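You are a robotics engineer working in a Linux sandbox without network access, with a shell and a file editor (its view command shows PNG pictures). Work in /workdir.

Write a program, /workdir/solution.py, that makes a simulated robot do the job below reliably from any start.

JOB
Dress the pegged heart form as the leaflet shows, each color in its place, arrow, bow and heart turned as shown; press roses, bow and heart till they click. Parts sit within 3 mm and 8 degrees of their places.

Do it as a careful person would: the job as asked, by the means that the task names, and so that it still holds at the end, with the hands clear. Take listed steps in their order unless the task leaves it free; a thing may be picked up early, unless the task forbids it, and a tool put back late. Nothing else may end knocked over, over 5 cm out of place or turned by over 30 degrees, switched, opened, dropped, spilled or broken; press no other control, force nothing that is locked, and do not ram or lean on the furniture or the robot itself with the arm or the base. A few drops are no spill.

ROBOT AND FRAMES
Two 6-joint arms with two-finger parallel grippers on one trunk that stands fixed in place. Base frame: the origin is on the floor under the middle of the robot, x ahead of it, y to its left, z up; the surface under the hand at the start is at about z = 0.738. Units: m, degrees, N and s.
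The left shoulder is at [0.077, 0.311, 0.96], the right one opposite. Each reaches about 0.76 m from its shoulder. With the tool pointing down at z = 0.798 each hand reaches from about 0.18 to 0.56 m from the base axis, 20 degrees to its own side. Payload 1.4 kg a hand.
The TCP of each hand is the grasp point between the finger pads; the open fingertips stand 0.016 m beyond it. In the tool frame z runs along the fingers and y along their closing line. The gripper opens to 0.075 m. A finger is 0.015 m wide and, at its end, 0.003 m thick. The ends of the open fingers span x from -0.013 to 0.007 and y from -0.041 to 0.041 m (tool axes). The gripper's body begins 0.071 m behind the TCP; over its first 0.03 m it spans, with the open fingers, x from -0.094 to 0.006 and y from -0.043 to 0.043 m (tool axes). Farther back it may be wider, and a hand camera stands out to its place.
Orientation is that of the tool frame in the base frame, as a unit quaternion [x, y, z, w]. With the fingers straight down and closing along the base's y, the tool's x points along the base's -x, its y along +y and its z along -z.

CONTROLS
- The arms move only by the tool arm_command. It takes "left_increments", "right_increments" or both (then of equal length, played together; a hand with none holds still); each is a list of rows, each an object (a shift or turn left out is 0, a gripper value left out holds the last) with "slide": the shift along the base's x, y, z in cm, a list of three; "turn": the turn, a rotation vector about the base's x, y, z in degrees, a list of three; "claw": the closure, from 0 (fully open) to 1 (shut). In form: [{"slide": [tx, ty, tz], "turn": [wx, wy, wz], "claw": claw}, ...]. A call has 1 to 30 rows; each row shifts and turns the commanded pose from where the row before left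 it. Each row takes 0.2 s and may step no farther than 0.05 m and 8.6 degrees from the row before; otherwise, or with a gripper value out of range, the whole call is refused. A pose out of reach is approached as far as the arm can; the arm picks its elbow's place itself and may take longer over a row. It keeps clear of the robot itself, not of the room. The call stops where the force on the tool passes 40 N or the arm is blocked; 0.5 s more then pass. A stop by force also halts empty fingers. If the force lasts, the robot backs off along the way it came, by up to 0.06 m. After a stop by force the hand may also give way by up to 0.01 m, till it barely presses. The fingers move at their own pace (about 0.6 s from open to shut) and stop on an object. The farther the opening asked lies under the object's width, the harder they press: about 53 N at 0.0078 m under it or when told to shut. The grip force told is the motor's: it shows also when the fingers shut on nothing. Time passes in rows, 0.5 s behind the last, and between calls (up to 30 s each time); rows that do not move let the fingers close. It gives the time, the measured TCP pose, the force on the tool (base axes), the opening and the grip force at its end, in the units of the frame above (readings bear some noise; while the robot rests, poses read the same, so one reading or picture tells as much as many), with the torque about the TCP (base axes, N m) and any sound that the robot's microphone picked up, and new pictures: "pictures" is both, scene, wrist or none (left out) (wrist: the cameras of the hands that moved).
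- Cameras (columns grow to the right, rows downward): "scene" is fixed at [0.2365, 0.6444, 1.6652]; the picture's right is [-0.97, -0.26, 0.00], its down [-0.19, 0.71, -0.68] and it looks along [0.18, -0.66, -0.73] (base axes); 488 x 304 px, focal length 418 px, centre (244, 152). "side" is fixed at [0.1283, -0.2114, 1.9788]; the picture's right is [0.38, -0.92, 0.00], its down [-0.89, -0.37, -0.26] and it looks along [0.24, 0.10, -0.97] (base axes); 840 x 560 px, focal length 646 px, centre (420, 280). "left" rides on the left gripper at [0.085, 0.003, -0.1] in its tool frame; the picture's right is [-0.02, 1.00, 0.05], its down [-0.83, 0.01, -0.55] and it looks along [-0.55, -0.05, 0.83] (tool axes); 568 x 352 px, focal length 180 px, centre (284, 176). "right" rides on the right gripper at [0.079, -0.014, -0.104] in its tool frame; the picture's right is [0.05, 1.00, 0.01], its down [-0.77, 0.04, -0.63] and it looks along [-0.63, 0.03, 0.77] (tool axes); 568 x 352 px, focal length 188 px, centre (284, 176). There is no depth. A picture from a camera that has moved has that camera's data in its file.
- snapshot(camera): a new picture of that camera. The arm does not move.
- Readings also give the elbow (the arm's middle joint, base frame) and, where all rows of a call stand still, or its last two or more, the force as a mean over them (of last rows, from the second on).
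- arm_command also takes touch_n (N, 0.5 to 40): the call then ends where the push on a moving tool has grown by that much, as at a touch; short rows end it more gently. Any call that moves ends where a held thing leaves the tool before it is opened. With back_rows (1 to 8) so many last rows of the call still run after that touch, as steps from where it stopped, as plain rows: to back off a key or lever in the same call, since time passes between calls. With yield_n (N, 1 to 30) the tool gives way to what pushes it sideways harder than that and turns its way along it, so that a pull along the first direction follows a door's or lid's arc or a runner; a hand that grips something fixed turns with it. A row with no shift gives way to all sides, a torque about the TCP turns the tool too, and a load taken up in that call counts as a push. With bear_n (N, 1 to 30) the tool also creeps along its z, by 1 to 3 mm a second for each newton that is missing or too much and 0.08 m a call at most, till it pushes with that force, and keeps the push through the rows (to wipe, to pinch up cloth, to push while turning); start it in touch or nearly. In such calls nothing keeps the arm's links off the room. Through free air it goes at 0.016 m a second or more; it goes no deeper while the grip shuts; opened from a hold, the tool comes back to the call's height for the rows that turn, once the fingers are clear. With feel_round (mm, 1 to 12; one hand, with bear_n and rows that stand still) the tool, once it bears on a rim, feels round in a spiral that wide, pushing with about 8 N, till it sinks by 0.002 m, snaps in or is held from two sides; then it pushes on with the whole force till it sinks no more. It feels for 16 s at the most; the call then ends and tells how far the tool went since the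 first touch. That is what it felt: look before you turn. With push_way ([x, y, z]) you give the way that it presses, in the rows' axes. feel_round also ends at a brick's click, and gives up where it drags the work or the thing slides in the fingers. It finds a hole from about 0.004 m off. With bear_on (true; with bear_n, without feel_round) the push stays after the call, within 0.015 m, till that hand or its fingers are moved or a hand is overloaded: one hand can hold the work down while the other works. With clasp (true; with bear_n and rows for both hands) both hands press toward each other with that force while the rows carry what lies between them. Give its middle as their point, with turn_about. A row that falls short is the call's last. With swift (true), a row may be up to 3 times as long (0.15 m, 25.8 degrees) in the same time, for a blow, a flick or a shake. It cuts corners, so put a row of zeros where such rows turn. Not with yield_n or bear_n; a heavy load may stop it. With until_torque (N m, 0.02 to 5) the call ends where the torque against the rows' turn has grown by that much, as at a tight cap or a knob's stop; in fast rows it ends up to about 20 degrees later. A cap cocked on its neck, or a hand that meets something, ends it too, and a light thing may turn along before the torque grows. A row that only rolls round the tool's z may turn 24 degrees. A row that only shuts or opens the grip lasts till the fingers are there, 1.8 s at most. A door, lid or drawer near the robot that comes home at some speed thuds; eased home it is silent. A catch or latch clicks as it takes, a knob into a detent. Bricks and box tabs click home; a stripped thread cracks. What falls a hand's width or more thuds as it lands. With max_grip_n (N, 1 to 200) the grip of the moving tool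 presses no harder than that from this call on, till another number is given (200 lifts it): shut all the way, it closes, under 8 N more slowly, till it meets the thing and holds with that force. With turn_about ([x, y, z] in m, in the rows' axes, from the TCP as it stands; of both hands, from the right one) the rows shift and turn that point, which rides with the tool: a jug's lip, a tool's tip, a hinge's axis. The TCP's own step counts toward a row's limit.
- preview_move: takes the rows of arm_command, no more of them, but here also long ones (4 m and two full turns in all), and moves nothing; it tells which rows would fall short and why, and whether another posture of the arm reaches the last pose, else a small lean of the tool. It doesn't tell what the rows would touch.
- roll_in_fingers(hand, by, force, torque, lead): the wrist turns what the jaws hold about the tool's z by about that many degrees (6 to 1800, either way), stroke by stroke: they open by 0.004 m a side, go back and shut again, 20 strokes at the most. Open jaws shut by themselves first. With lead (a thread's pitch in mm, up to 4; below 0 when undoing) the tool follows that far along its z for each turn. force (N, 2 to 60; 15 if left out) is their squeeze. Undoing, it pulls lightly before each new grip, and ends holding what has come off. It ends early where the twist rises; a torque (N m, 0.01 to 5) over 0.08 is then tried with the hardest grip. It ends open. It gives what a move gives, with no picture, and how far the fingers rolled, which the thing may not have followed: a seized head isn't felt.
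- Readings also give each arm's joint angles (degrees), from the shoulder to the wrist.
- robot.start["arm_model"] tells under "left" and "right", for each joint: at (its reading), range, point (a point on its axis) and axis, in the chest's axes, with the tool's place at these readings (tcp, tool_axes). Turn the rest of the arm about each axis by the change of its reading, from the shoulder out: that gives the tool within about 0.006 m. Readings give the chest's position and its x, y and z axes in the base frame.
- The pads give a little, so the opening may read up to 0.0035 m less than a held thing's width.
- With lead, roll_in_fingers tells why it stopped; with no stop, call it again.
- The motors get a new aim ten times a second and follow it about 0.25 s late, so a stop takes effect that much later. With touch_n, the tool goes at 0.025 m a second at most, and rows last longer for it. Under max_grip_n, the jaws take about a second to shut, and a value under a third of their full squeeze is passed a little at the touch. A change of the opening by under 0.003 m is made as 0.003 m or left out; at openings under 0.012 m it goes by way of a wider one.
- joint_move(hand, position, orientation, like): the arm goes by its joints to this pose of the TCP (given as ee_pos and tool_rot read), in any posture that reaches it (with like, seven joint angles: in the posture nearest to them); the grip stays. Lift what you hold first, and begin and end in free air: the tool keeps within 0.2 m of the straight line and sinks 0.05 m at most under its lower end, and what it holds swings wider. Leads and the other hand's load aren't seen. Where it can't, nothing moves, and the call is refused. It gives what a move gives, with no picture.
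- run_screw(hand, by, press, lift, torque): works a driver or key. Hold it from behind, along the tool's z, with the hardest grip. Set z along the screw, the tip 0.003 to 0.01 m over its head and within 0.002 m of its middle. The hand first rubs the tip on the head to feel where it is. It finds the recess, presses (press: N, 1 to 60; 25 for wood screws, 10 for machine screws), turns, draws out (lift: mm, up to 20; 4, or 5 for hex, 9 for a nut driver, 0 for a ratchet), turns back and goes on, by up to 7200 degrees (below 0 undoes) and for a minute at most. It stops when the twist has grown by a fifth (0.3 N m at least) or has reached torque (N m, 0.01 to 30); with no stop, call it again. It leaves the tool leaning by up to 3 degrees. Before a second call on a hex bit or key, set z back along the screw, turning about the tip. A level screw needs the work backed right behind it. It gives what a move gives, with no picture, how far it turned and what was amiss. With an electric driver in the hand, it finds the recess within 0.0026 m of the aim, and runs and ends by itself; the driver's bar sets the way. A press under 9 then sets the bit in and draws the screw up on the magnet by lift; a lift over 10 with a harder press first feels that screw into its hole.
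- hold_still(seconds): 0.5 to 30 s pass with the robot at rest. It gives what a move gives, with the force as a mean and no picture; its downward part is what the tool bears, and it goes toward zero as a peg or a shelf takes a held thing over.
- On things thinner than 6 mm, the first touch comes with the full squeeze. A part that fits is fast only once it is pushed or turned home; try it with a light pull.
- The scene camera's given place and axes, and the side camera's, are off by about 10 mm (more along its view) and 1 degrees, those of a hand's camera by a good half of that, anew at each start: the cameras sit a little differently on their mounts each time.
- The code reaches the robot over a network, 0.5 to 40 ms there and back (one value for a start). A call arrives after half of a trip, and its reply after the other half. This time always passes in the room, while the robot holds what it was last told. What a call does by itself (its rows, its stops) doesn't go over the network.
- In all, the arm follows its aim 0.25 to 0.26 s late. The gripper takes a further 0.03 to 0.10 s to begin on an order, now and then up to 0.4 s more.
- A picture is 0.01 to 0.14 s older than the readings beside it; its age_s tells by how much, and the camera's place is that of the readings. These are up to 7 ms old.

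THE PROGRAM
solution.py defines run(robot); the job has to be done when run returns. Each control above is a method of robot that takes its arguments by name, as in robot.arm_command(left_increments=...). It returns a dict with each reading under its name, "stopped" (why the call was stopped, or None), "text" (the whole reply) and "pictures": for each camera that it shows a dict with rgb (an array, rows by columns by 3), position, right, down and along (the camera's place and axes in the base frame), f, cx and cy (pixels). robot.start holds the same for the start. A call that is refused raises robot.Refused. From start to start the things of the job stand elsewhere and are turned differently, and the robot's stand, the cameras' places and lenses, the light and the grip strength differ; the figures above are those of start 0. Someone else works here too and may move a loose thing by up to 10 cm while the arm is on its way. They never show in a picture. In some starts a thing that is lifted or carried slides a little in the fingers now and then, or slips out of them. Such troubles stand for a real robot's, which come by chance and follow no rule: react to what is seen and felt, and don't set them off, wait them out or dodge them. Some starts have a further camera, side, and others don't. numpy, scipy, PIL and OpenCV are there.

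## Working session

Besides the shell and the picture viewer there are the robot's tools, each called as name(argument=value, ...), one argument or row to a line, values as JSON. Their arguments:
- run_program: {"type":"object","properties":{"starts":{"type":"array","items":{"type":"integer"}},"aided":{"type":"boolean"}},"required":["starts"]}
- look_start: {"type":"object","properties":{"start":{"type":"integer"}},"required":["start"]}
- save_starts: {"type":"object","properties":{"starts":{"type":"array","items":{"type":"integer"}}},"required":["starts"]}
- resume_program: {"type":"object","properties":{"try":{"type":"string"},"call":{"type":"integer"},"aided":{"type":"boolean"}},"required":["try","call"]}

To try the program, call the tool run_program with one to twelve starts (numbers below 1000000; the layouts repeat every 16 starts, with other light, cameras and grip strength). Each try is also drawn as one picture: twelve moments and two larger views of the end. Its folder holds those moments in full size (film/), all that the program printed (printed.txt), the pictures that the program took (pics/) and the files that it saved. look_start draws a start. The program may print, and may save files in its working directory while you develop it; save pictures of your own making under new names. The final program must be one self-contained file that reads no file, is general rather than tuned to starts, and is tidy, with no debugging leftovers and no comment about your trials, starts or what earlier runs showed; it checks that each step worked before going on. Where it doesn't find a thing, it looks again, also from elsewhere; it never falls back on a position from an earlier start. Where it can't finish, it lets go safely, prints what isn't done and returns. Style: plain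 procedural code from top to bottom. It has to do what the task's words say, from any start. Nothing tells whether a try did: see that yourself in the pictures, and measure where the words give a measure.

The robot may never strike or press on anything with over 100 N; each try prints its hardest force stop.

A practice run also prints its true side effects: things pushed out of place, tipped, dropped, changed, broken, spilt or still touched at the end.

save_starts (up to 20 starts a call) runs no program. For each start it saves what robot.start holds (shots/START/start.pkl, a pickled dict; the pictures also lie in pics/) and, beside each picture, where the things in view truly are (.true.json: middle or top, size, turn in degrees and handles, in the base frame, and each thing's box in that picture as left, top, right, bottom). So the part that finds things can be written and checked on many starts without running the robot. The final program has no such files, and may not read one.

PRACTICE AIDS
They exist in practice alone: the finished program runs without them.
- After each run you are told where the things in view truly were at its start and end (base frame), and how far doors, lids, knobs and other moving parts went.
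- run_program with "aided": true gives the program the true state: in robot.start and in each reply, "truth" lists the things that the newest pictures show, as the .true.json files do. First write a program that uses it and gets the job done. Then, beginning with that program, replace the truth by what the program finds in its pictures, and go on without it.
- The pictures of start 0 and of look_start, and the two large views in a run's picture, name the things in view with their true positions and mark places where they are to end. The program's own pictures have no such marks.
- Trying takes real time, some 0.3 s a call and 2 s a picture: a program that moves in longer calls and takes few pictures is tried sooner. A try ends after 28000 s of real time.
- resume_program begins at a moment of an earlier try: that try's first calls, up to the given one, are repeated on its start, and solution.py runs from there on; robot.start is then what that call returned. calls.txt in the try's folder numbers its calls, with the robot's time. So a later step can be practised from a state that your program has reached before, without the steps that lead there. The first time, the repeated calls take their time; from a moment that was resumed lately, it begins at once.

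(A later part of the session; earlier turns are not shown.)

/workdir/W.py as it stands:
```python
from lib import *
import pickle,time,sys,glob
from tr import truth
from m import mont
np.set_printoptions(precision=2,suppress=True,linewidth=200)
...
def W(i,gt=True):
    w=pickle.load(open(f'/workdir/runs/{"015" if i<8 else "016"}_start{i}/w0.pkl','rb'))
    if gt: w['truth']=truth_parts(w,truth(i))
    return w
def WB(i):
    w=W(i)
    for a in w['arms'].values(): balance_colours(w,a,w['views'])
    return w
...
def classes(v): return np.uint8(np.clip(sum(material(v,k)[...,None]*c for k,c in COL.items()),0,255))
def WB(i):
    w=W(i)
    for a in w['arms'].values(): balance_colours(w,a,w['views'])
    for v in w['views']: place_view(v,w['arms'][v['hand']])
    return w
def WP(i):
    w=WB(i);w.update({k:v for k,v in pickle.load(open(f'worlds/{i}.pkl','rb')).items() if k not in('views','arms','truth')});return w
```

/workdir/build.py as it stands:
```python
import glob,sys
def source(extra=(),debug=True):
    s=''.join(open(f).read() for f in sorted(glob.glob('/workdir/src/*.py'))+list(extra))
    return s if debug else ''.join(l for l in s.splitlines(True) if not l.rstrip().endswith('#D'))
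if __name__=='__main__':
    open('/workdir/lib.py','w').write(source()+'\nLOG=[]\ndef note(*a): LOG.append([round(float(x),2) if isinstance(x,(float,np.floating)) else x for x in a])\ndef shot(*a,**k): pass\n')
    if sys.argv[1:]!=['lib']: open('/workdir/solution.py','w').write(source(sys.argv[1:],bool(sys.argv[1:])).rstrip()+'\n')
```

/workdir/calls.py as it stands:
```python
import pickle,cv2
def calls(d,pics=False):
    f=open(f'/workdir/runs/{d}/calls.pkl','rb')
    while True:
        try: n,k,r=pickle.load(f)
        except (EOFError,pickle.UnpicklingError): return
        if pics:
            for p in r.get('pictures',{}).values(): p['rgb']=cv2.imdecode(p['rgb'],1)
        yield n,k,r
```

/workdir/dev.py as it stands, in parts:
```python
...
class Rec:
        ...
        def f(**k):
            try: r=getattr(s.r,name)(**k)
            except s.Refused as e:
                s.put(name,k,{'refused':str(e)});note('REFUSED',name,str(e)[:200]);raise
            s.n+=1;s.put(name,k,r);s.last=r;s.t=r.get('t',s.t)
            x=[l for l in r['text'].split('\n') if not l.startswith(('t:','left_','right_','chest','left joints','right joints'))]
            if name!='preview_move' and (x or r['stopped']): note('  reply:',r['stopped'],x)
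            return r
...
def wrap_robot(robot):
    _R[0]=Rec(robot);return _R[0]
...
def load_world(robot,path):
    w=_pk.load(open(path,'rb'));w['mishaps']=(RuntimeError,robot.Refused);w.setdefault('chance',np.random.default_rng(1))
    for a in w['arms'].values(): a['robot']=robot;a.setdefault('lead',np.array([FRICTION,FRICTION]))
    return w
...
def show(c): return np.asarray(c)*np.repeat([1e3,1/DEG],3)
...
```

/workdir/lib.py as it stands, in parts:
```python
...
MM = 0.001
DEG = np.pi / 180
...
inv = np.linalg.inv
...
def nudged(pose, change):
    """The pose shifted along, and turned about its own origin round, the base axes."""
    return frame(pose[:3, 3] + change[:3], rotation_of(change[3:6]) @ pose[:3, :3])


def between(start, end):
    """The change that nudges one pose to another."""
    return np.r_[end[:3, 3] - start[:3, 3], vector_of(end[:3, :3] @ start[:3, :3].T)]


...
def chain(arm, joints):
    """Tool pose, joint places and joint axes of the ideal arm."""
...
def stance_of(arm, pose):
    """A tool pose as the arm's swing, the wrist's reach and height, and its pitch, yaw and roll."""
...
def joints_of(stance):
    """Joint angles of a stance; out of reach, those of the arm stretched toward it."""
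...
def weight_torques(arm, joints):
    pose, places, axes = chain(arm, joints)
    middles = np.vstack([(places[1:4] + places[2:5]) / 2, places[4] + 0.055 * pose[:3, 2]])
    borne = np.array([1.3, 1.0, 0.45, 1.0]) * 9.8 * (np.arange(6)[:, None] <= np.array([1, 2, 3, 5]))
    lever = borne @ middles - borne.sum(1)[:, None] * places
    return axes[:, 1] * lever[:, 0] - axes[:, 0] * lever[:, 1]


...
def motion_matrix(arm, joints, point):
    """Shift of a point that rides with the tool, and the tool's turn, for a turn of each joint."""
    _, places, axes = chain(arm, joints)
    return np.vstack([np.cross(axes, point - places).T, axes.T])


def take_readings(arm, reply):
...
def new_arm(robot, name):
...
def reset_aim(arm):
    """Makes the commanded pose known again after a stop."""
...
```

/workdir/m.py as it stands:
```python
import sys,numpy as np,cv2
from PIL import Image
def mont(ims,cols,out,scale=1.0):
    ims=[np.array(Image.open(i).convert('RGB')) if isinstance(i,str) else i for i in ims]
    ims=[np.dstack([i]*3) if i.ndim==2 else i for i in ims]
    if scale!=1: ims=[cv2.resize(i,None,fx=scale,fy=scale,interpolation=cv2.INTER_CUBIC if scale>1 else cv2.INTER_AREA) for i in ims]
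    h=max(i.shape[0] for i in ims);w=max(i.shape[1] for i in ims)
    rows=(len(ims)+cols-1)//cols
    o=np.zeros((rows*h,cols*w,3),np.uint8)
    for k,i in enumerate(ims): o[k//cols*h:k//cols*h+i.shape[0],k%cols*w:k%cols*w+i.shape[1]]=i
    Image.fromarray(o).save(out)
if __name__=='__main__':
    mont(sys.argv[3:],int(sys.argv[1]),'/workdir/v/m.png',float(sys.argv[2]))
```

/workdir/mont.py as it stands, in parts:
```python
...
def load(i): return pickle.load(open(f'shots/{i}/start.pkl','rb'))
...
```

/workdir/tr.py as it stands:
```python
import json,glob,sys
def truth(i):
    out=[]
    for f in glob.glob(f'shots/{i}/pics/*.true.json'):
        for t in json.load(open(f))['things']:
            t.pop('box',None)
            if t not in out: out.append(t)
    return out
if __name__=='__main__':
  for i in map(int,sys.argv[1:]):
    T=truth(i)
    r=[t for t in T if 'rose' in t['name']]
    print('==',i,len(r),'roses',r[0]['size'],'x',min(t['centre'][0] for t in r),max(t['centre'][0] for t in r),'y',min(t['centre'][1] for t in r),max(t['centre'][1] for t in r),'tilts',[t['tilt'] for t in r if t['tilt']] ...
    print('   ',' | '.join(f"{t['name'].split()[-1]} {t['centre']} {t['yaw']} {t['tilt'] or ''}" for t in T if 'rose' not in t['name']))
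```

```bash
cd /workdir && cat > q11.py <<'E'
import sys,glob
from W import *
from calls import *
d,h,lo,hi=sys.argv[1],sys.argv[2],int(sys.argv[3]),int(sys.argv[4])
ws=sorted(int(f.split('/w')[-1][:-4]) for f in glob.glob(f'runs/{d}/w*.pkl'));w0=max(x for x in ws if x<=lo)
w=pickle.load(open(f'runs/{d}/w{w0}.pkl','rb'));a=w['arms'][h];C=chain(a,a['aim'])[0]
for i,(n,k,r) in enumerate(calls(d)):
    if i<=w0 or h+'_increments' not in k: continue
    if i>hi: break
    j0=a['joints'].copy();A=[]
    for row in k[h+'_increments']:
        C=nudged(C,np.r_[np.array(row.get('slide',[0,0,0]))/100,np.array(row.get('turn',[0,0,0]))*DEG]);A.append(joints_of(stance_of(a,C)))
    take_readings(a,r)
    if i>=lo: print(i,len(A),'aim',(A[0]-j0)[:5]/DEG,'goal',(A[-1]-j0)[:5]/DEG,'got',(a['joints']-j0)[:5]/DEG,a['joints'][3:5]/DEG)
E
python3 q11.py 017_start4 left 186 222
```

```text
186 6 aim [-0.52  0.41  2.31 -2.16  0.56] goal [-0.34  1.83  6.18 -6.89 -0.69] got [-0.26 -0.11  6.27 -6.32 -0.07] [-50.82  -1.39]
187 1 aim [ 0.  0. -0. -0. -0.] goal [ 0.  0. -0. -0. -0.] got [ 0.   -0.07  0.03 -0.08  0.09] [-50.91  -1.3 ]
188 4 aim [ 0.    0.   -0.   -1.99 -0.91] goal [ 0.    0.   -0.   -1.14 -0.39] got [-0.03  0.04 -0.12 -1.09 -0.12] [-52.    -1.42]
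189 4 aim [ 0.    0.   -0.    0.   -1.01] goal [ 0.   -0.    0.   -0.   -0.36] got [ 0.01  0.01  0.    0.01 -0.09] [-51.99  -1.5 ]
190 4 aim [-0.   -0.    0.   -0.   -1.16] goal [-0.    0.   -0.    0.   -0.27] got [ 0.01  0.01  0.01  0.   -0.31] [-51.99  -1.81]
191 8 aim [-0.    1.15  0.   -0.   -0.  ] goal [ 0.    3.47 -0.   -0.6  -0.  ] got [ 0.01  0.91  0.5  -0.21  0.02] [-52.19  -1.8 ]
192 4 aim [-0.   -1.38  0.   -0.   -0.  ] goal [ 0.  -0.3 -0.   0.  -0. ] got [-0.02  0.04 -0.25  0.07  0.  ] [-52.12  -1.8 ]
193 4 aim [ 0.   -1.59  0.   -0.   -0.  ] goal [ 0.   -0.24 -0.    0.   -0.  ] got [-0.   -0.06  0.02 -0.    0.  ] [-52.12  -1.8 ]
194 4 aim [ 0.   -1.78 -0.    0.   -0.  ] goal [ 0.   -0.24 -0.    0.   -0.  ] got [-0.01 -0.11  0.31 -0.19 -0.  ] [-52.31  -1.8 ]
195 4 aim [ 0.   -1.98  0.   -0.   -0.  ] goal [ 0.   -0.37  0.    0.   -0.  ] got [ 0.01 -0.09  0.01  0.01  0.  ] [-52.29  -1.8 ]
196 4 aim [ 0.   -2.15 -0.    0.   -0.  ] goal [ 0.  -0.3  0.   0.  -0. ] got [-0.02 -0.09  0.28 -0.13 -0.  ] [-52.43  -1.8 ]
197 4 aim [ 0.   -2.31  0.   -0.   -0.  ] goal [ 0.   -0.35 -0.    0.   -0.  ] got [ 0.04 -0.19  0.02  0.    0.  ] [-52.42  -1.8 ]
198 4 aim [ 0.   -2.21 -0.    0.   -0.  ] goal [ 0.   -0.18 -0.    0.   -0.  ] got [ 0.05 -0.73  0.72 -0.07 -0.01] [-52.49  -1.8 ]
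199 4 aim [-0.    0.    0.   -1.61  0.66] goal [ 0.    0.    0.   -0.77  0.16] got [-0.01 -0.02  0.89 -1.3   0.  ] [-53.79  -1.8 ]
200 4 aim [ 0.   -1.92  0.    0.   -0.  ] goal [ 0.   -0.16  0.    0.   -0.  ] got [ 0.02 -0.08 -0.1   0.08  0.01] [-53.71  -1.79]
201 4 aim [ 0.    0.   -0.   -0.79  0.84] goal [ 0.    0.   -0.   -0.22  0.16] got [-0.05  0.04 -0.07  0.02  0.28] [-53.69  -1.51]
202 8 aim [ 0.    1.16 -0.    0.   -0.  ] goal [ 0.    2.61 -0.   -0.63 -0.  ] got [-0.05  0.4   0.19 -0.31  0.01] [-54.   -1.5]
203 4 aim [ 0.   -1.73 -0.    0.   -0.  ] goal [-0.  -0.3  0.   0.  -0. ] got [ 0.01 -0.13 -0.01  0.   -0.01] [-54.    -1.51]
204 4 aim [ 0.   -1.82  0.   -0.   -0.  ] goal [ 0.  -0.3  0.   0.  -0. ] got [ 0.   -0.05  0.1  -0.09 -0.01] [-54.09  -1.52]
205 4 aim [ 0.   -2.09 -0.    0.   -0.  ] goal [ 0.   -0.34 -0.    0.   -0.  ] got [ 0.06 -0.46  0.6  -0.01  0.  ] [-54.1   -1.52]
206 4 aim [ 0.   -1.93 -0.    0.   -0.  ] goal [ 0.   -0.24 -0.    0.   -0.  ] got [ 0.03 -0.08  0.1  -0.01  0.01] [-54.11  -1.51]
207 4 aim [ 0.   -1.98  0.   -0.   -0.  ] goal [ 0.   -0.22 -0.    0.   -0.  ] got [ 0.01 -1.1   0.98 -0.13 -0.  ] [-54.24  -1.52]
208 4 aim [ 0.    0.    0.   -2.21 -0.71] goal [ 0.    0.   -0.   -1.42 -0.11] got [ 0.03 -0.12  0.84 -1.43 -0.08] [-55.67  -1.6 ]
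209 4 aim [ 0.    0.   -0.   -1.54 -0.72] goal [ 0.    0.   -0.   -0.75 -0.11] got [-0.05  0.03  0.79 -0.83 -0.12] [-56.5   -1.71]
210 4 aim [ 0.   -1.48 -0.    0.   -0.  ] goal [ 0.   -0.15 -0.    0.   -0.  ] got [-0.07  0.01  0.   -0.02  0.02] [-56.51  -1.7 ]
211 4 aim [ 0.   -1.67  0.   -0.   -0.  ] goal [ 0.   -0.16 -0.    0.   -0.  ] got [ 0.01 -0.    0.    0.01  0.  ] [-56.5   -1.69]
212 4 aim [ 0.   -1.84 -0.    0.   -0.  ] goal [ 0.   -0.16 -0.    0.   -0.  ] got [-0.01 -0.01 -0.01 -0.   -0.  ] [-56.51  -1.7 ]
213 8 aim [ 0.    1.16  0.   -0.   -0.  ] goal [ 0.    2.48 -0.   -0.64 -0.  ] got [-0.03  0.24  0.06 -0.1   0.08] [-56.61  -1.62]
214 4 aim [ 0.   -1.76 -0.    0.   -0.  ] goal [ 0.  -0.3  0.  -0.  -0. ] got [-0.   -0.05 -0.05  0.02 -0.08] [-56.59  -1.69]
215 4 aim [ 0.   -1.99 -0.    0.   -0.  ] goal [ 0.  -0.3 -0.   0.  -0. ] got [ 0.01 -0.1   0.18 -0.13 -0.01] [-56.72  -1.7 ]
216 4 aim [ 0.   -2.15 -0.    0.   -0.  ] goal [ 0.   -0.36 -0.    0.   -0.  ] got [-0.    0.03 -0.04 -0.01  0.  ] [-56.72  -1.7 ]
217 4 aim [ 0.   -2.45  0.    0.   -0.  ] goal [ 0.   -0.36 -0.    0.   -0.  ] got [ 0.02 -0.16 -0.18  0.11  0.01] [-56.61  -1.69]
218 4 aim [ 0.   -2.36 -0.    0.   -0.  ] goal [ 0.   -0.17 -0.    0.   -0.  ] got [ 0.01 -0.01  0.04 -0.06  0.  ] [-56.67  -1.69]
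219 4 aim [ 0.   -2.47 -0.    0.   -0.  ] goal [ 0.   -0.16  0.    0.   -0.  ] got [ 0.12 -0.04  0.01 -0.03  0.01] [-56.7   -1.68]
220 4 aim [ 0.    0.   -0.   -1.21 -0.  ] goal [ 0.    0.   -0.   -0.44 -0.  ] got [-0.07 -0.05  0.07 -0.02 -0.03] [-56.71  -1.72]
221 4 aim [ 0.    0.   -0.   -1.57 -0.  ] goal [ 0.    0.   -0.   -0.48 -0.  ] got [-0.03 -0.02  0.08 -0.62  0.03] [-57.33  -1.68]
222 8 aim [ 0.    1.16 -0.    0.   -0.  ] goal [ 0.    2.6   0.   -0.64 -0.  ] got [-0.06  0.92  0.04 -0.67  0.1 ] [-57.99  -1.59]
```

```bash
cd /workdir && cat src/45_survey.py && cat W.py && cat > q14.py <<'E'
import sys,glob
from W import *
from calls import *
class R: pass
def data(d,stop=10**9):
    out={'left':[],'right':[]};arms={};C={}
    for i,(n,k,r) in enumerate(calls(d)):
        if i==0:
            R.start=r
            for h in out: arms[h]=new_arm(R,h);C[h]=chain(arms[h],arms[h]['aim'])[0]
            continue
        if i>stop or 'out of reach' in r.get('text',''): break
        for h in out:
            if h+'_increments' not in k: continue
            a=arms[h];j0=a['joints'].copy();A=[joints_of(stance_of(a,C[h]))]
            for row in k[h+'_increments']:
                C[h]=nudged(C[h],np.r_[np.array(row.get('slide',[0,0,0]))/100,np.array(row.get('turn',[0,0,0]))*DEG]);A.append(joints_of(stance_of(a,C[h])))
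            take_readings(a,r);A=np.array(A);q=a['joints']
            if a['pose'][2,3]<0.80: continue
            # last extreme aim in the direction of the last motion
            S=np.zeros(6);L=np.zeros(6)
            for j in range(6):
                e=A[1:,j]-q[j]
                if len(A)==5 and np.allclose(A[1],A[3],atol=1e-6):
                    if abs(q[j]-j0[j])>0.25*DEG and abs(A[1,j]-j0[j])>0.3*DEG: S[j]=np.sign(q[j]-j0[j]);L[j]=e[0]
                elif len(A)>5:
                    dd=np.diff(A[-8:,j]);
                    if (dd>=-1e-6).all() and dd.sum()>4*DEG: S[j]=1;L[j]=e[-1]
                    if (dd<=1e-6).all() and dd.sum()<-4*DEG: S[j]=-1;L[j]=e[-1]
            out[h].append((i,q,S,L,weight_torques(a,q)))
    return out
if __name__=='__main__':
  for d in sys.argv[1:]:
    for h,D in data(d).items():
        s=f'{d} {h[0]}'
        for j in range(6):
            X=np.array([(S[j],L[j]/DEG,T[j]) for i,q,S,L,T in D if S[j]])
            if len(X)<4: s+=' |  -';continue
            p,m=X[X[:,0]>0],X[X[:,0]<0]
            s+=f' | {p[:,1].mean():.2f}±{p[:,1].std():.2f} {m[:,1].mean():.2f}±{m[:,1].std():.2f}'
        print(s)
E
python3 q14.py 017_start{0,4,9} 015_start{0,1,2,3,4,5,6,7} 016_start{8,9,10,11} 2>/dev/null
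```

```text
def viewpoint(arm, target, distance, rotation, ahead=22 * DEG):
    """The tool pose at which the camera sees a point, that far ahead of the tool's own direction."""
    way = np.array([-np.sin(ahead), 0, np.cos(ahead)])
    return frame(target - rotation @ (arm["mount"][:3, 3] + distance * way), rotation)


def usable(world, arm, blocks, pose, margin):
    joints = readings_for(arm, pose)
    return joint_room(joints) > 3 * DEG and clearance(world, arm, blocks, joints, OPENING) > margin


def look_round(world, arm, aside=0):
    """Pictures of the table from high up, two of them with the fingers shut."""
    park(world, other_arm(world, arm))
    near = [(0.27, swing, 5) for swing in (50, 20, -10, -35, -60)]
    far = [(0.37, swing, 12) for swing in (-50, -30, -10, 10, 35)]
    views = []
    for index, (reach, swing, tilt) in enumerate(near + far):
        swing = (swing + aside) * DEG * arm["side"]
        pose = frame(arm["base"] + [reach * np.cos(swing), reach * np.sin(swing), 0.04], tool_turn(swing, tilt * DEG))
        travel(world, arm, pose, 0 if index in (1, 3) else OPENING, rest=3, picture=True)
        views.append(look(arm))
    return views


def take_pictures(world, arm, poses):
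    views = []
    park(world, other_arm(world, arm))
    while poses:
        nearest = np.argmin([np.abs(readings_for(arm, pose) - arm["joints"]).max() for pose in poses])
        travel(world, arm, poses.pop(nearest), OPENING, rest=3, picture=True)
        views.append(look(arm))
    return views


def study(world, arm, point, scatter, count):
    """Pictures of a spot from several sides."""
    chance, blocks, poses = world["chance"], obstacles(world, arm, [other_arm(world, arm)]), []
    for _ in range(3000):
        target = point + np.r_[chance.uniform(-scatter, scatter, 2), 0]
        turn = tool_turn(*(chance.uniform([-70, -20, -22], [70, 35, 22]) * DEG + [bearing(arm, target), 0, 0]))
        pose = viewpoint(arm, target, chance.uniform(0.22, 0.45), turn)
        unknown = "leaflet" not in world and carry(inv(world["form"]), pose[:3, 3])[1] > 0.06
        if pose[2, 3] > world["form"][2, 3] + 0.09 and not unknown and usable(world, arm, blocks, pose, 0.03):
            poses.append(pose)
        if len(poses) == 2 * count:
            break
    return take_pictures(world, arm, sorted(poses, key=lambda pose: norm(pose[:3, 3] - point))[:count])


def survey(world):
    """Pictures of the board and its surroundings, each time from somewhere else."""
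    views = []
    for arm in world["arms"].values():
        blocks, poses = obstacles(world, arm, [other_arm(world, arm)]), []
        for reach, tilt, shown in ((0.24, -16, 0.22), (0.36, 12, 0.47)):
            for swing in (np.arange(-80, 60, 26) + world["chance"].uniform(0, 26)) * DEG:
                ahead = spin(2, swing)[:, 0]
                pose = frame(arm["base"] + reach * ahead + 0.02 * UP, tool_turn(swing, tilt * DEG))
                near = depth_in(world["board outline"], arm["base"] + shown * ahead) > -0.13
                if near and usable(world, arm, blocks, pose, 0.03):
                    poses.append(pose)
        views += take_pictures(world, arm, poses)
    return views


def balance_colours(world, arm, views):
    """Sets a camera's colour balance by the board inside the form."""
    views = [view for view in views if view["hand"] == arm["name"]]
    spots = carry(world["form"], layers(circle(15, (0, 10)), -FORM_HEIGHT) * MM)[:, None]
    colours = np.vstack([sample(view["rgb"], project(view, spots))[sample(view["free"], project(view, spots)) > 0.9]
                         for view in views])
    arm["balance"] = BOARD_COLOUR / np.float32(np.percentile(colours, range(25, 76), 0).mean(0))
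    for view in views:
        view.update(balance=arm["balance"], maps={})


def get_bearings(world):
    """Finds the form and measures both arms and their cameras against it. Gives all the pictures."""
    arms, views = list(world["arms"].values()), []
    for arm in arms:
        seen = look_round(world, arm)
        measure_mount(arm, seen)
        for view in seen:
            place_view(view, arm)
        views += seen
    if not sum(sight_form(view, world) for view in views):
        views += [view for arm in arms for view in look_round(world, arm, 12)]
        if not sum(sight_form(view, world) for view in views):
            raise RuntimeError("the form is not in sight")
    for arm in reversed(arms):
        calibrate(world, views)
        seen = study(world, arm, world["form"][:3, 3], 0.06, 11)
        for view in seen:
            sight_form(view, world)
        views += seen
    world["misfit"] = calibrate(world, views)
    world["table"] = world["board"] - BOARD_THICKNESS
    for arm in arms:
        balance_colours(world, arm, views)
    return views
from lib import *
import pickle,time,sys,glob
from tr import truth
from m import mont
np.set_printoptions(precision=2,suppress=True,linewidth=200)
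src=open('dev.py').read();exec(src[src.index('def describe'):src.index('_shots=')]);exec(src[src.index('def show'):src.index('def true_tilt')])
def W(i,gt=True):
    w=pickle.load(open(f'/workdir/runs/{"015" if i<8 else "016"}_start{i}/w0.pkl','rb'))
    if gt: w['truth']=truth_parts(w,truth(i))
    return w
def WB(i):
    w=W(i)
    for a in w['arms'].values(): balance_colours(w,a,w['views'])
    return w
COL=dict(red=(255,0,0),pink=(0,-130,200),pale=(255,255,0),teal=(0,255,255),socket=(0,255,0),ground=(70,90,70),board=(-30,-50,50))
def classes(v): return np.uint8(np.clip(sum(material(v,k)[...,None]*c for k,c in COL.items()),0,255))
def WB(i):
    w=W(i)
    for a in w['arms'].values(): balance_colours(w,a,w['views'])
    for v in w['views']: place_view(v,w['arms'][v['hand']])
    return w
def WP(i):
    w=WB(i);w.update({k:v for k,v in pickle.load(open(f'worlds/{i}.pkl','rb')).items() if k not in('views','arms','truth')});return w
017_start0 l | 0.41±0.15 -0.28±0.17 | 1.66±0.56 -1.27±0.31 | 0.81±0.48 -1.30±0.95 | -0.07±1.58 -1.22±0.42 | 0.43±0.19 -0.75±0.18 | 0.62±0.22 -0.86±0.10
017_start0 r | 0.19±0.18 -0.33±0.14 | 0.97±0.25 -1.27±0.39 | 0.77±0.22 -1.05±0.46 | 0.69±0.34 -0.80±0.25 | 0.81±0.26 -0.64±0.20 | 0.92±0.31 -0.42±0.12
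017_start4 l | 0.46±0.22 -0.29±0.18 | 1.40±0.62 -1.28±0.35 | 0.53±0.54 -1.44±0.82 | 0.67±0.48 -0.80±0.36 | 0.62±0.15 -0.89±0.14 | 0.75±0.18 -0.57±0.11
017_start4 r | 0.34±0.23 -0.36±0.20 | 0.91±0.28 -1.30±0.39 | 0.88±0.43 -0.60±0.95 | 0.54±0.48 -0.79±0.33 | 0.60±0.14 -0.51±0.10 | 0.88±0.31 -0.82±0.20
017_start9 l | 0.40±0.08 -0.43±0.14 | 1.33±0.21 -1.61±0.44 | 0.88±0.27 -1.26±0.64 | 1.02±0.46 -1.09±0.29 | 0.73±0.16 -0.62±0.10 | 0.56±0.12 -0.50±0.11
017_start9 r | 0.31±0.14 -0.32±0.09 | 0.98±0.27 -0.95±0.37 | 0.70±0.29 -0.97±0.19 | 0.90±0.32 -0.82±0.18 | 0.86±0.14 -0.89±0.11 | 0.75±0.17 -0.62±0.13
015_start0 l | 0.34±0.09 -0.35±0.15 | 1.24±0.37 -1.34±0.16 | 0.58±0.42 -0.99±0.94 | 0.64±0.42 -0.63±0.17 | 0.72±0.20 -0.67±0.07 | 0.76±0.23 -0.83±0.06
015_start0 r | 0.23±0.16 -0.33±0.15 | 1.02±0.29 -1.05±0.20 | 0.82±0.33 -1.26±0.38 | 0.80±0.23 -0.75±0.31 | 0.86±0.33 -0.72±0.21 | 0.88±0.40 -0.57±0.15
015_start1 l | 0.36±0.17 -0.33±0.19 | 1.24±0.38 -1.40±0.44 | 0.92±0.37 -0.76±0.78 | 0.44±0.39 -0.96±0.32 | 0.89±0.07 -0.63±0.10 | 0.58±0.16 -0.53±0.11
015_start1 r | 0.26±0.04 -0.29±0.14 | 0.98±0.12 -1.39±0.23 | 1.11±0.18 -0.75±0.61 | 0.60±0.17 -0.88±0.17 | 0.55±0.22 -0.64±0.11 | 0.66±0.25 -0.59±0.15
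015_start2 l | 0.29±0.14 -0.45±0.16 | 1.19±0.82 -1.44±0.30 | 0.85±0.28 -1.15±1.53 | 0.68±0.82 -0.80±0.20 | 0.81±0.13 -0.69±0.08 | 0.61±0.08 -0.55±0.25
015_start2 r | 0.31±0.14 -0.36±0.14 | 0.99±0.25 -1.09±0.22 | 0.93±0.19 -1.01±0.17 | 0.78±0.25 -0.96±0.20 | 0.62±0.07 -0.66±0.11 | 1.12±0.55 -0.54±0.12
015_start3 l | 0.44±0.15 -0.50±0.15 | 1.22±0.59 -1.43±0.36 | 0.59±0.38 -1.26±0.73 | 0.68±0.19 -0.69±0.34 | 0.71±0.12 -1.02±0.21 | 0.59±0.12 -0.54±0.14
015_start3 r | 0.42±0.16 -0.52±0.06 | 1.11±0.27 -1.02±0.26 | 0.76±0.31 -1.00±0.34 | 0.50±0.31 -0.77±0.17 | 0.73±0.19 -0.75±0.14 | 0.61±0.19 -0.20±0.04
015_start4 l | 0.40±0.21 -0.41±0.15 | 1.22±0.21 -1.28±0.16 | 0.67±0.14 -1.14±0.49 | 0.61±0.17 -0.62±0.07 | 0.86±0.17 -0.72±0.19 | 0.57±0.11 -0.53±0.15
015_start4 r | 0.41±0.21 -0.27±0.12 | 1.11±0.22 -0.99±0.24 | 1.06±0.27 -1.07±0.24 | 0.54±0.33 -0.83±0.23 | 0.61±0.14 -0.58±0.15 | 0.66±0.25 -0.68±0.23
015_start5 l | 0.44±0.11 -0.41±0.15 | 1.20±0.25 -1.54±0.43 | 1.12±0.49 -0.94±0.51 | 0.78±0.39 -0.89±0.21 | 0.63±0.18 -0.69±0.14 | 0.44±0.11 -0.81±0.14
015_start5 r | 0.46±0.15 -0.49±0.12 | 1.17±0.18 -1.24±0.19 | 0.82±0.28 -1.17±0.36 | 0.99±0.33 -0.77±0.30 | 0.80±0.10 -0.63±0.17 | 0.40±0.03 -0.69±0.19
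015_start6 l | 0.47±0.10 -0.38±0.13 | 1.47±0.24 -1.34±0.23 | 0.65±0.01 -1.19±0.33 | 0.69±0.08 -0.50±0.40 | 0.71±0.11 -0.91±0.13 | 0.63±0.17 -0.56±0.08
015_start6 r | 0.45±0.06 -0.37±0.11 | 1.54±0.32 -1.29±0.27 | 0.74±0.16 -1.65±0.48 | 1.00±0.18 -0.71±0.21 | 0.88±0.16 -0.79±0.13 | 0.64±0.19 -0.76±0.12
015_start7 l | 0.47±0.14 -0.24±0.22 | 0.95±0.27 -1.59±0.53 | 1.29±0.74 -0.50±0.89 | 0.90±0.26 -0.81±0.05 | 0.45±0.11 -0.73±0.11 | 0.52±0.16 -0.66±0.24
015_start7 r | 0.34±0.09 -0.27±0.19 | 1.09±0.26 -1.33±0.32 | 1.00±0.18 -1.11±0.60 | 0.94±0.30 -0.95±0.33 | 0.86±0.19 -0.83±0.14 | 0.76±0.49 -0.54±0.10
016_start8 l | 0.24±0.20 -0.32±0.10 | 1.27±0.16 -1.43±0.24 | 0.67±0.09 -1.11±0.42 | 0.76±0.21 -0.47±0.18 | 0.66±0.11 -0.79±0.17 | 0.57±0.16 -0.78±0.21
016_start8 r | 0.43±0.09 -0.50±0.12 | 0.94±0.28 -1.44±0.24 | 0.96±0.28 -0.55±0.68 | 0.73±0.12 -0.93±0.00 | 0.75±0.14 -0.66±0.17 | 0.78±0.10 -0.48±0.10
016_start9 l | 0.40±0.09 -0.41±0.17 | 1.05±0.27 -1.63±0.38 | 1.00±0.20 -0.48±0.69 | 0.48±0.33 -0.99±0.16 | 0.72±0.14 -0.67±0.06 | 0.59±0.13 -0.55±0.19
016_start9 r | 0.23±0.09 -0.47±0.16 | 0.91±0.26 -1.07±0.29 | 0.90±0.10 -0.95±0.25 | 0.58±0.22 -0.86±0.18 | 0.96±0.15 -0.87±0.11 | 0.89±0.41 -0.54±0.15
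016_start10 l | 0.35±0.09 -0.43±0.11 | 1.76±0.40 -1.45±0.17 | 0.51±0.23 -1.78±0.49 | 1.03±0.33 -0.91±0.28 | 0.65±0.16 -0.84±0.02 | 0.57±0.26 -0.48±0.16
016_start10 r | 0.38±0.21 -0.45±0.11 | 1.06±0.27 -1.00±0.35 | 0.71±0.17 -1.00±0.35 | 0.71±0.30 -0.76±0.10 | 0.69±0.13 -0.77±0.08 | 0.72±0.30 -0.37±0.17
016_start11 l | 0.34±0.17 -0.29±0.15 | 0.90±0.35 -1.51±0.25 | 0.92±0.23 -0.52±0.70 | 0.46±0.42 -0.88±0.12 | 0.82±0.08 -0.92±0.18 | 0.49±0.12 -0.70±0.19
016_start11 r | 0.48±0.17 -0.44±0.09 | 1.20±0.31 -1.09±0.17 | 0.96±0.16 -0.94±0.26 | 0.68±0.09 -1.04±0.21 | 0.66±0.13 -0.65±0.10 | 0.68±0.28 -0.86±0.24
```

```bash
cd /workdir && cat > q15.py <<'E'
from q14 import *
for d in sys.argv[1:]:
    DD=data(d)
    for h,D in DD.items():
        a=new_arm(R,h);rows=[];y=[];J=[]
        for i,q,S,L,T in D:
            P=chain(a,q)[0];Ji=np.linalg.inv(motion_matrix(a,q,P[:3,3]));Ji=np.c_[Ji[:,:3]*MM,Ji[:,3:]@P[:3,:3]*DEG]/DEG
            for j in range(6):
                if S[j]: rows.append(np.r_[np.eye(6)[j]*S[j],Ji[j],np.eye(6)[j][1:5]*T[j]]);y.append(L[j]/DEG);J.append(j)
        A=np.array(rows);y=np.array(y);J=np.array(J);s=f'{d} {h[0]} n{len(y)}'
        for cols in (list(range(6)),list(range(12)),list(range(6))+list(range(12,16))):
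            w=np.ones(len(y))
            for _ in range(4):
                x=np.linalg.lstsq(A[:,cols]*w[:,None],y*w,rcond=None)[0];r=y-A[:,cols]@x;w=1/np.sqrt(1+(r/.4)**2)
            s+=f' | {np.array([np.abs(r[J==j]).mean() for j in (1,2,3)])} {x[6:]}'
        print(s)
E
python3 q15.py 017_start{0,4,9} 015_start{0,1,2,3,7} 016_start{8,9,10,11} 2>/dev/null
```

```text
017_start0 l n208 | [0.38 0.57 0.86] [] | [0.35 0.61 0.66] [ 1.06 -0.11 -0.05  0.08 -0.19  0.09] | [0.36 0.53 0.77] [ 0.02 -0.04 -0.55 -1.61]
017_start0 r n181 | [0.24 0.33 0.26] [] | [0.21 0.28 0.26] [ 0.46  0.21  0.86 -0.19 -0.18 -0.17] | [0.23 0.31 0.26] [-0.01 -0.02 -0.02 -1.04]
017_start4 l n208 | [0.36 0.65 0.31] [] | [0.32 0.52 0.28] [ 1.12  0.31  0.78  0.07 -0.13 -0.19] | [0.36 0.52 0.31] [-0.01 -0.09 -0.07 -1.05]
017_start4 r n197 | [0.31 0.48 0.32] [] | [0.25 0.33 0.25] [-0.85  1.16  0.26 -0.15 -0.01 -0.01] | [0.27 0.48 0.3 ] [-0.02 -0.    0.34 -0.95]
017_start9 l n68 | [0.32 0.38 0.34] [] | [0.3  0.28 0.33] [-0.55  0.09  0.55 -0.09  0.1   0.03] | [0.27 0.35 0.34] [-0.02 -0.02  0.14 -0.97]
017_start9 r n103 | [0.29 0.21 0.23] [] | [0.27 0.19 0.19] [ 0.34  0.24 -0.12 -0.15 -0.   -0.04] | [0.28 0.19 0.21] [-0.   -0.02  0.36 -0.64]
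015_start0 l n64 | [0.24 0.64 0.28] [] | [0.27 0.44 0.24] [ 0.15 -0.7  -0.21 -0.05  0.02  0.12] | [0.24 0.5  0.28] [-0.   -0.08  0.02 -0.77]
015_start0 r n64 | [0.2  0.28 0.25] [] | [0.17 0.25 0.25] [ 0.3   0.3   0.64 -0.15 -0.13 -0.04] | [0.2  0.26 0.24] [ 0.   -0.02 -0.37 -1.33]
015_start1 l n65 | [0.33 0.52 0.36] [] | [0.31 0.41 0.17] [ 1.4   0.93 -0.58 -0.23 -0.05 -0.06] | [0.33 0.52 0.24] [ 0.   -0.   -0.6  -0.88]
015_start1 r n71 | [0.23 0.35 0.18] [] | [0.16 0.32 0.13] [-0.41 -0.08  0.25 -0.04 -0.12 -0.01] | [0.14 0.34 0.13] [-0.03  0.02 -0.5  -0.72]
015_start2 l n68 | [0.4  0.75 0.42] [] | [0.36 0.63 0.41] [-0.99 -0.38 -0.36 -0.03  0.21  0.04] | [0.37 0.59 0.41] [ 0.01 -0.08  0.16  0.08]
015_start2 r n69 | [0.2  0.16 0.22] [] | [0.18 0.12 0.16] [ 0.46  0.35 -0.19 -0.14 -0.07 -0.17] | [0.19 0.16 0.18] [-0.01 -0.01 -0.52 -0.48]
015_start3 l n68 | [0.37 0.5  0.24] [] | [0.35 0.35 0.27] [ 0.38 -0.22  1.12  0.08 -0.17 -0.07] | [0.32 0.44 0.24] [-0.03 -0.06  0.03 -1.35]
015_start3 r n60 | [0.23 0.25 0.17] [] | [0.19 0.24 0.12] [ 0.57 -0.57  0.05 -0.03 -0.08 -0.07] | [0.22 0.23 0.18] [ 0.   -0.02 -0.44 -1.06]
015_start7 l n62 | [0.36 0.7  0.17] [] | [0.25 0.53 0.21] [ 0.14  1.34  1.47 -0.11 -0.12  0.02] | [0.33 0.69 0.15] [-0.03  0.01  0.18 -2.31]
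015_start7 r n66 | [0.28 0.38 0.27] [] | [0.23 0.33 0.21] [ 0.07 -0.61 -0.05  0.14 -0.03 -0.01] | [0.23 0.38 0.25] [-0.02 -0.01 -0.25 -0.76]
016_start8 l n68 | [0.17 0.36 0.21] [] | [0.15 0.23 0.14] [-0.6  -0.16  1.11  0.18 -0.03  0.06] | [0.15 0.25 0.15] [-0.01 -0.06  0.46 -0.85]
016_start8 r n71 | [0.28 0.35 0.13] [] | [0.18 0.29 0.13] [-0.28 -0.59  0.77  0.04 -0.14 -0.17] | [0.19 0.33 0.11] [-0.03  0.02 -0.1  -0.97]
016_start9 l n69 | [0.34 0.43 0.32] [] | [0.15 0.24 0.22] [-0.64  0.77  0.48 -0.14  0.01  0.02] | [0.22 0.38 0.23] [-0.03  0.03 -0.4   0.02]
016_start9 r n69 | [0.26 0.18 0.18] [] | [0.23 0.14 0.16] [-0.15 -0.33  0.08 -0.14 -0.05  0.05] | [0.23 0.18 0.19] [-0.02 -0.01 -0.08 -0.45]
016_start10 l n70 | [0.28 0.64 0.29] [] | [0.2  0.26 0.2 ] [ 0.79 -0.42  0.09 -0.   -0.02 -0.05] | [0.23 0.3  0.24] [ 0.02 -0.12  0.28 -0.89]
016_start10 r n67 | [0.23 0.24 0.23] [] | [0.22 0.2  0.21] [ 0.62  0.34  0.16 -0.1  -0.12 -0.08] | [0.23 0.2  0.23] [-0.01 -0.02 -0.06 -0.51]
016_start11 l n66 | [0.34 0.37 0.25] [] | [0.18 0.25 0.16] [ 0.36  0.66  0.1   0.04 -0.13  0.  ] | [0.24 0.35 0.24] [-0.03  0.02 -0.24  0.14]
016_start11 r n72 | [0.23 0.18 0.2 ] [] | [0.22 0.17 0.12] [ 0.37  0.04 -0.54  0.06 -0.05  0.13] | [0.22 0.16 0.11] [ 0.01  0.01 -0.93  0.13]
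```

```bash
cd /workdir && cat > e20.py <<'E'
def run(robot):
    robot=wrap_robot(robot);robot.n=213;world=load_world(robot,'/workdir/runs/017_start4/w175.pkl');a=world['arms']['left']
    take_readings(a,robot.start);P=a['pose'].copy()
    r=robot.arm_command(left_increments=[{}]*3,bear_n=14,feel_round=5,push_way=[0,0,-1]);take_readings(a,r)
    print([l for l in r['text'].split('\n') if not l.startswith(('right','chest','left_el','left_joint','left_tool'))],show(between(P,a['pose'])))
    j=a['joints'].copy()
    reset_aim(a);print(robot.t,show(between(P,a['pose'])),a['force'],(a['joints']-j)/DEG,[l for l in robot.last['text'].split('\n') if not l.startswith(('right','chest','left_'))])
E
python3 build.py dev.py e20.py; sed -n 211,216p runs/017_start4/calls.txt | cut -c1-100
```

```text
211 423.9 s arm_command
212 425.3 s arm_command
213 427.4 s arm_command
214 428.8 s arm_command
215 430.1 s arm_command
216 431.5 s arm_command
```

resume_program(
  try="017_start4",
  call=213,
  aided=true,
)

```text
start 4: the program ran to its end; ended at 438 s after 2 calls; force stops 0; side effects: rose cream is still touched; picture: runs/018_start4/film.png
truly, at the start (base frame, m): pegged heart form middle [0.383, -0.168, 0.759], turned -99.0 degrees; cupid arrow middle [0.306, -0.48, 0.754], turned 177.0 degrees; pop-on rose middle [0.298, 0.181, 0.763], turned -164.0 degrees; pop-on rose middle [0.311, 0.098, 0.763], turned -157.0 degrees; pop-on rose middle [0.606, 0.081, 0.754], turned 179.0 degrees; pop-on rose middle [0.295, 0.032, 0.763], turned -16.0 degrees; pop-on rose middle [0.536, 0.125, 0.763], turned -146.0 degrees; pop-on rose middle [0.358, 0.008, 0.763], turned -175.0 degrees; pop-on rose middle [0.384, 0.089, 0.763], turned -85.0 degrees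; pop-on rose middle [0.516, 0.059, 0.763], turned 162.0 degrees; pop-on rose middle [0.476, 0.11, 0.763], turned 87.0 degrees; pop-on rose middle [0.583, 0.196, 0.754], turned -26.0 degrees; pop-on rose middle [0.431, 0.026, 0.763], turned 90.0 degrees; ribbon bow middle [0.478, -0.625, 0.744], turned -32.0 degrees; pop-on heart middle [0.257, -0.421, 0.752], turned -30.0 degrees; wreath project board middle [0.365, -0.172, 0.74], turned -100.0 degrees
truly, at the end (base frame, m): pegged heart form middle [0.383, -0.168, 0.759], turned -99.0 degrees; cupid arrow middle [0.306, -0.48, 0.754], turned 177.0 degrees; pop-on rose middle [0.4, -0.058, 0.781], turned 157.0 degrees; pop-on rose middle [0.367, -0.279, 0.781], turned 117.0 degrees; pop-on rose middle [0.271, -0.151, 0.781], turned 137.0 degrees; pop-on rose middle [0.493, -0.087, 0.781], turned -12.0 degrees; pop-on rose middle [0.536, 0.125, 0.763], turned -146.0 degrees; pop-on rose middle [0.358, 0.008, 0.763], turned -175.0 degrees; pop-on rose middle [0.464, -0.278, 0.781], turned -100.0 degrees; pop-on rose middle [0.516, 0.058, 0.763], turned 162.0 degrees; pop-on rose middle [0.476, 0.11, 0.763], turned 87.0 degrees; pop-on rose middle [0.583, 0.196, 0.754], turned -26.0 degrees; pop-on rose middle [0.431, 0.026, 0.763], turned 90.0 degrees; ribbon bow middle [0.478, -0.625, 0.744], turned -32.0 degrees; pop-on heart middle [0.257, -0.421, 0.752], turned -30.0 degrees; wreath project board middle [0.365, -0.172, 0.74], turned -100.0 degrees
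['t: 436.9', 'left_ee_pos: [0.497, -0.083, 0.7856]', 'left_ft_force: [-0.4, 0.6, 2.4]', 'left_mean force: [-2.59, 2.56, 8.21]', 'left_torque: [0.08, 0.06, 0.0]', 'left_gripper_width: 0.0407', 'left_finger_force: 53.9', "left joints allow a turn about the tool's z of: [120.0, -120.0]", 'the left tool went since the first touch: [0.0029, -0.0027, -0.0092]', 'heard: snap', 'stopped in row 3 (left hand): it sank and bears again, or is held from two sides; the commanded pose is now the measured one'] [ 3.36 -3.58 -8.56 -0.67 -0.74 -0.01]
437.6 [ 3.39 -3.62 -8.54 -0.68 -0.75 -0.01] [-0.9  0.6  3.3] [ 0.06 -0.02 -0.01 -0.01 -0.01 -0.01] ['t: 437.6']
```

```bash
cd /workdir && sed -n '66,72p;105,111p' runs/017_start0/log.txt | cut -c1-200; awk '/^\[547 /,/^\[600 /' runs/017_start4/log.txt | grep -v "mounted\|found" | cut -c1-200;  python3 q11.py 017_start0 left 89 91;  python3 q11.py 017_start4 right 549 554; python3 tr.py 0 | head -20; cat > q16.py <<'E'
import sys
from calls import *
from m import mont
d=sys.argv[1];want=[int(x) for x in sys.argv[2:]];ims=[]
for i,(n,k,r) in enumerate(calls(d)):
    if i in want:
        for p in r['pictures'].values():
            im=cv2.imdecode(p['rgb'],1)[::-1,::-1].copy();cv2.putText(im,str(i),(5,20),0,.6,(255,255,0));ims.append(im)
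    if i>max(want): break
mont(ims,min(3,len(ims)),'v/m.png')
E
rm -f v/m.png; python3 q16.py 017_start0 89 90 91; mv v/m.png v/a.png; python3 q16.py 017_start4 549 550 554; mv v/m.png v/b.png; python3 m.py 1 1 v/a.png v/b.png
```

```text
[87 215] ===== red rose [68.29  2.44] L tilt45>45 roll1>2 =2.6
[88 218] sight [-10.63  -2.7 ] 1.1897 [ 2.8  -1.1  -0.11] 0.6495
[89 220] sight [-19.86  15.13] 1.181 [ 7.12 -2.74 -0.13] 0.3564
[90 222] sight [-15.26   5.74] 0.3242 [ 0.06 -2.4   0.08] 0.1753
[90 222] down [  9.73  -4.66 -10.85   0.66   1.44  -0.12]
[91 223] width 0.0 0.0424
[91 223] MISHAP the fingers did not close on the red rose
[102 253] ===== red rose [68.7  2. ] L tilt48>48 roll1>2 =2.8
[104 268] sight [-22.9  15. ] 1.3414 [0.87 0.42 0.59] 0.2083
[105 270] sight [-0.11 -2.46] 0.5983 [ 5.   -1.93 -0.17] 0.3708
[106 272] sight [-19.09   8.19] 0.5241 [ 2.73 -3.77  0.03] 0.1837
[106 272] down [17.24 -7.05  1.33  0.14  0.3   0.09]
[109 276] width 0.0 0.0424
[109 276] MISHAP the fingers did not close on the red rose
[547 1023] ===== bow [ 48.52 -61.96] R tilt15>15 roll20>-98 w20 x0 bank0 =4.6
[548 1029] sight [0.09 5.24] 0.9067 [-0.39  0.05  1.24] 0.8564
[549 1031] sight [-2.76 -1.77] 0.9013 [ 0.65 -0.07 -0.41] 0.8802
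[550 1033] sight [0. 0.] 0.941 [0.1  0.09 0.12] 0.8229
[550 1033] down [ 2.6   0.52  1.49 -0.07 -0.    0.06]
[554 1038] width 0.0 0.0197
[554 1038] MISHAP the fingers did not close on the bow
[566 1070] form again 0.2985 [-3.48 -0.77  0.    0.    0.    0.  ]
[566 1070] ===== bow [ 48.55 -62.01] R tilt15>15 roll20>-98 w20 x-0 bank-0 =4.6
[568 1080] sight [-1.38  4.89] 0.9234 [-0.01 -0.31  0.73] 0.875
[569 1082] sight [-2.29 -0.41] 0.9132 [ 0.82  0.05 -0.29] 0.8629
[570 1083] sight [ 1.08 -0.24] 0.9408 [-0.04  0.12  0.41] 0.7979
[570 1083] down [ 0.58 -1.1   3.5  -0.18 -0.04 -0.52]
[577 1093] width 0.0 0.0197
[577 1093] MISHAP the fingers did not close on the bow
[589 1124] form again 0.3193 [-3.48 -0.77  0.    0.    0.    0.  ]
[589 1124] ===== bow [ 48.54 -61.9 ] R tilt15>15 roll20>-98 w20 x0 bank-0 =4.6
[590 1133] sight [-1.81  4.28] 0.935 [-0.23 -0.58  0.32] 0.8788
[591 1135] sight [-1.1   0.23] 0.9262 [ 0.37 -0.47 -0.32] 0.8776
[592 1136] sight [ 1.07 -0.64] 0.9194 [0.17 0.28 0.18] 0.8251
[592 1136] down [-0.31 -0.24  2.37 -0.15 -0.07 -0.19]
[593 1138] grip [ 2.76 -1.67] 0.8375 [ 0.51 -0.78  0.32 -2.17  0.79  2.77] 0.7875 0.0185 true tilt 1 yaw -30.0 mine 0.1
[595 1144] grip [-0.56 -0.68] 0.8045 [-0.56 -0.44 -0.31 -1.05  1.02 -0.64] 0.686 0.0185 true tilt 1 yaw -98.0 mine 0.6
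[595 1144] form [-0.98 -1.26 -0.33 -0.   -0.29 -0.35] 0.9297
[597 1147] grip [0. 0.] 0.7951 [-0.14  0.24 -0.18  0.36  0.45  0.56] 0.7251 0.0185 true tilt 2 yaw -98.0 mine 0.4
[597 1147] form [-1.39 -0.07  1.14 -0.03 -0.34 -0.11] 0.9488
[597 1147] before [ 0.13 -0.7  12.33  0.81  0.2   0.39]
[608 1162] grip [0. 0.] 0.8237 [ 0.26 -0.08  0.09  0.1  -0.29 -0.52] 0.7118 0.0185 true tilt 1 yaw -99.0 mine 1.0
[608 1162] form [-1.5  -0.21  1.06 -0.23 -0.39 -0.03] 0.9547
[608 1162] LOWERED 0 [-0.75 -0.48 -0.64  0.77  0.92 -0.84] [-0.9  0.1  1.4]
[609 1164]   reply: None ['heard: snap']
[609 1164] pressed 10 [1.1 0.2 8.2] True
[612 1168] ===== heart [ 25.52 -42.79] R tilt-10>-10 roll16>-60 w41 x-6 bank0 =1.0
[613 1172] sight [0.94 5.28] 0.8582 [ 0.45 -0.62  4.85] 0.7838
[614 1174] sight [0.68 0.3 ] 0.9196 [ 0.02  0.04 -0.05] 0.9186
[615 1176] sight [0.46 0.4 ] 0.9476 [-0.32 -0.39  0.27] 0.8737
[615 1176] down [-0.93 -0.42 -0.73  0.08  0.52 -0.53]
[617 1179] grip [ 0.48 -0.58] 0.9529 [-0.12 -0.15  0.57 -0.46 -0.21  0.07] 0.9831 0.0416 true tilt 0 yaw -30.0 mine 0.0
[619 1184] grip [-0.1 -0.5] 0.9528 [-0.33 -0.06  0.33  0.82 -0.29  0.32] 0.9661 0.0416 true tilt 1 yaw -75.0 mine 0.5
[619 1184] form [-1.44 -0.62  0.07  0.03 -0.49 -0.27] 0.8623
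[621 1186] grip [ 0.07 -0.39] 0.9493 [-0.12  0.2   0.28  0.41 -0.21 -0.16] 0.9492 0.0416 true tilt 1 yaw -75.0 mine 0.4
[621 1186] form [-2.26  0.31  0.66  0.11 -0.32 -0.08] 0.8353
[621 1186] before [ 1.87 -1.94 13.07 -0.3  -0.4  -0.22]
[629 1198] grip [ 0.32 -0.08] 0.9402 [ 0.03  0.13 -0.01  0.76  0.26 -0.02] 0.9661 0.0416 true tilt 2 yaw -76.0 mine 0.9
[629 1198] form [-3.17  0.39  0.1   0.15 -0.37 -0.05] 0.7931
[629 1198] LOWERED 0 [-0.67  0.1   1.7   0.98  0.7  -0.39] [-2.1 -0.3  3.8]
[631 1200]   reply: None ['heard: snap']
[631 1200] pressed 15 [-2.   0.9 11.2] True
89 7 aim [-0.71 -2.44  5.08 -3.42  0.62] goal [ -1.45  -4.03  13.79 -10.47   0.33] got [ -0.89  -2.59  14.21 -10.     0.  ] [-66.67  -0.8 ]
90 5 aim [ 0.58 -4.26  8.95 -5.83  0.26] goal [  0.7   -8.73  20.45 -13.92  -0.78] got [  0.4   -6.9   19.31 -12.4   -0.39] [-79.07  -1.19]
91 4 aim [ 0.  0. -0.  0. -0.] goal [ 0.  0. -0.  0. -0.] got [-0.07  0.07  0.04 -0.05  0.1 ] [-79.12  -1.09]
549 7 aim [ 0.63 -1.43  3.09 -2.44  0.38] goal [ 1.09 -1.38  9.35 -8.02  0.91] got [ 0.92 -0.21  8.22 -7.07  0.39] [-37.08   6.09]
550 5 aim [-0.62  1.47  1.97 -2.23 -0.59] goal [-0.83  2.27  3.52 -5.06 -0.34] got [-0.39  1.75  1.18 -3.5  -0.21] [-40.59   5.88]
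551 4 aim [-0.    0.    0.    1.23 -1.27] goal [ 0.   -0.    0.    0.5  -0.69] got [ 0.13  0.05 -1.26  1.61 -0.78] [-38.97   5.1 ]
552 4 aim [-0.   -0.    0.    1.02  0.  ] goal [0.  0.  0.  0.7 0. ] got [ 0.11  0.01 -1.11  1.38  0.  ] [-37.6   5.1]
553 4 aim [-0.   -0.    0.    1.26 -0.72] goal [-0.    0.    0.    0.94 -0.19] got [ 0.04 -0.04  0.07  0.89 -0.18] [-36.71   4.91]
554 4 aim [-0. -0.  0. -0.  0.] goal [-0. -0.  0. -0.  0.] got [ 0.04 -0.7  -0.61  0.6  -0.1 ] [-36.11   4.82]
== 0 11 roses [0.043, 0.043, 0.037] x 0.307 0.673 y -0.019 0.23 tilts []
    form [0.439, -0.225, 0.761] -104.0  | arrow [0.414, -0.603, 0.757] -45.0  | bow [0.468, -0.448, 0.755] -119.0  | heart [0.368, -0.436, 0.754] 29.0  | board [0.436, -0.214, 0.743] -99.0 
```

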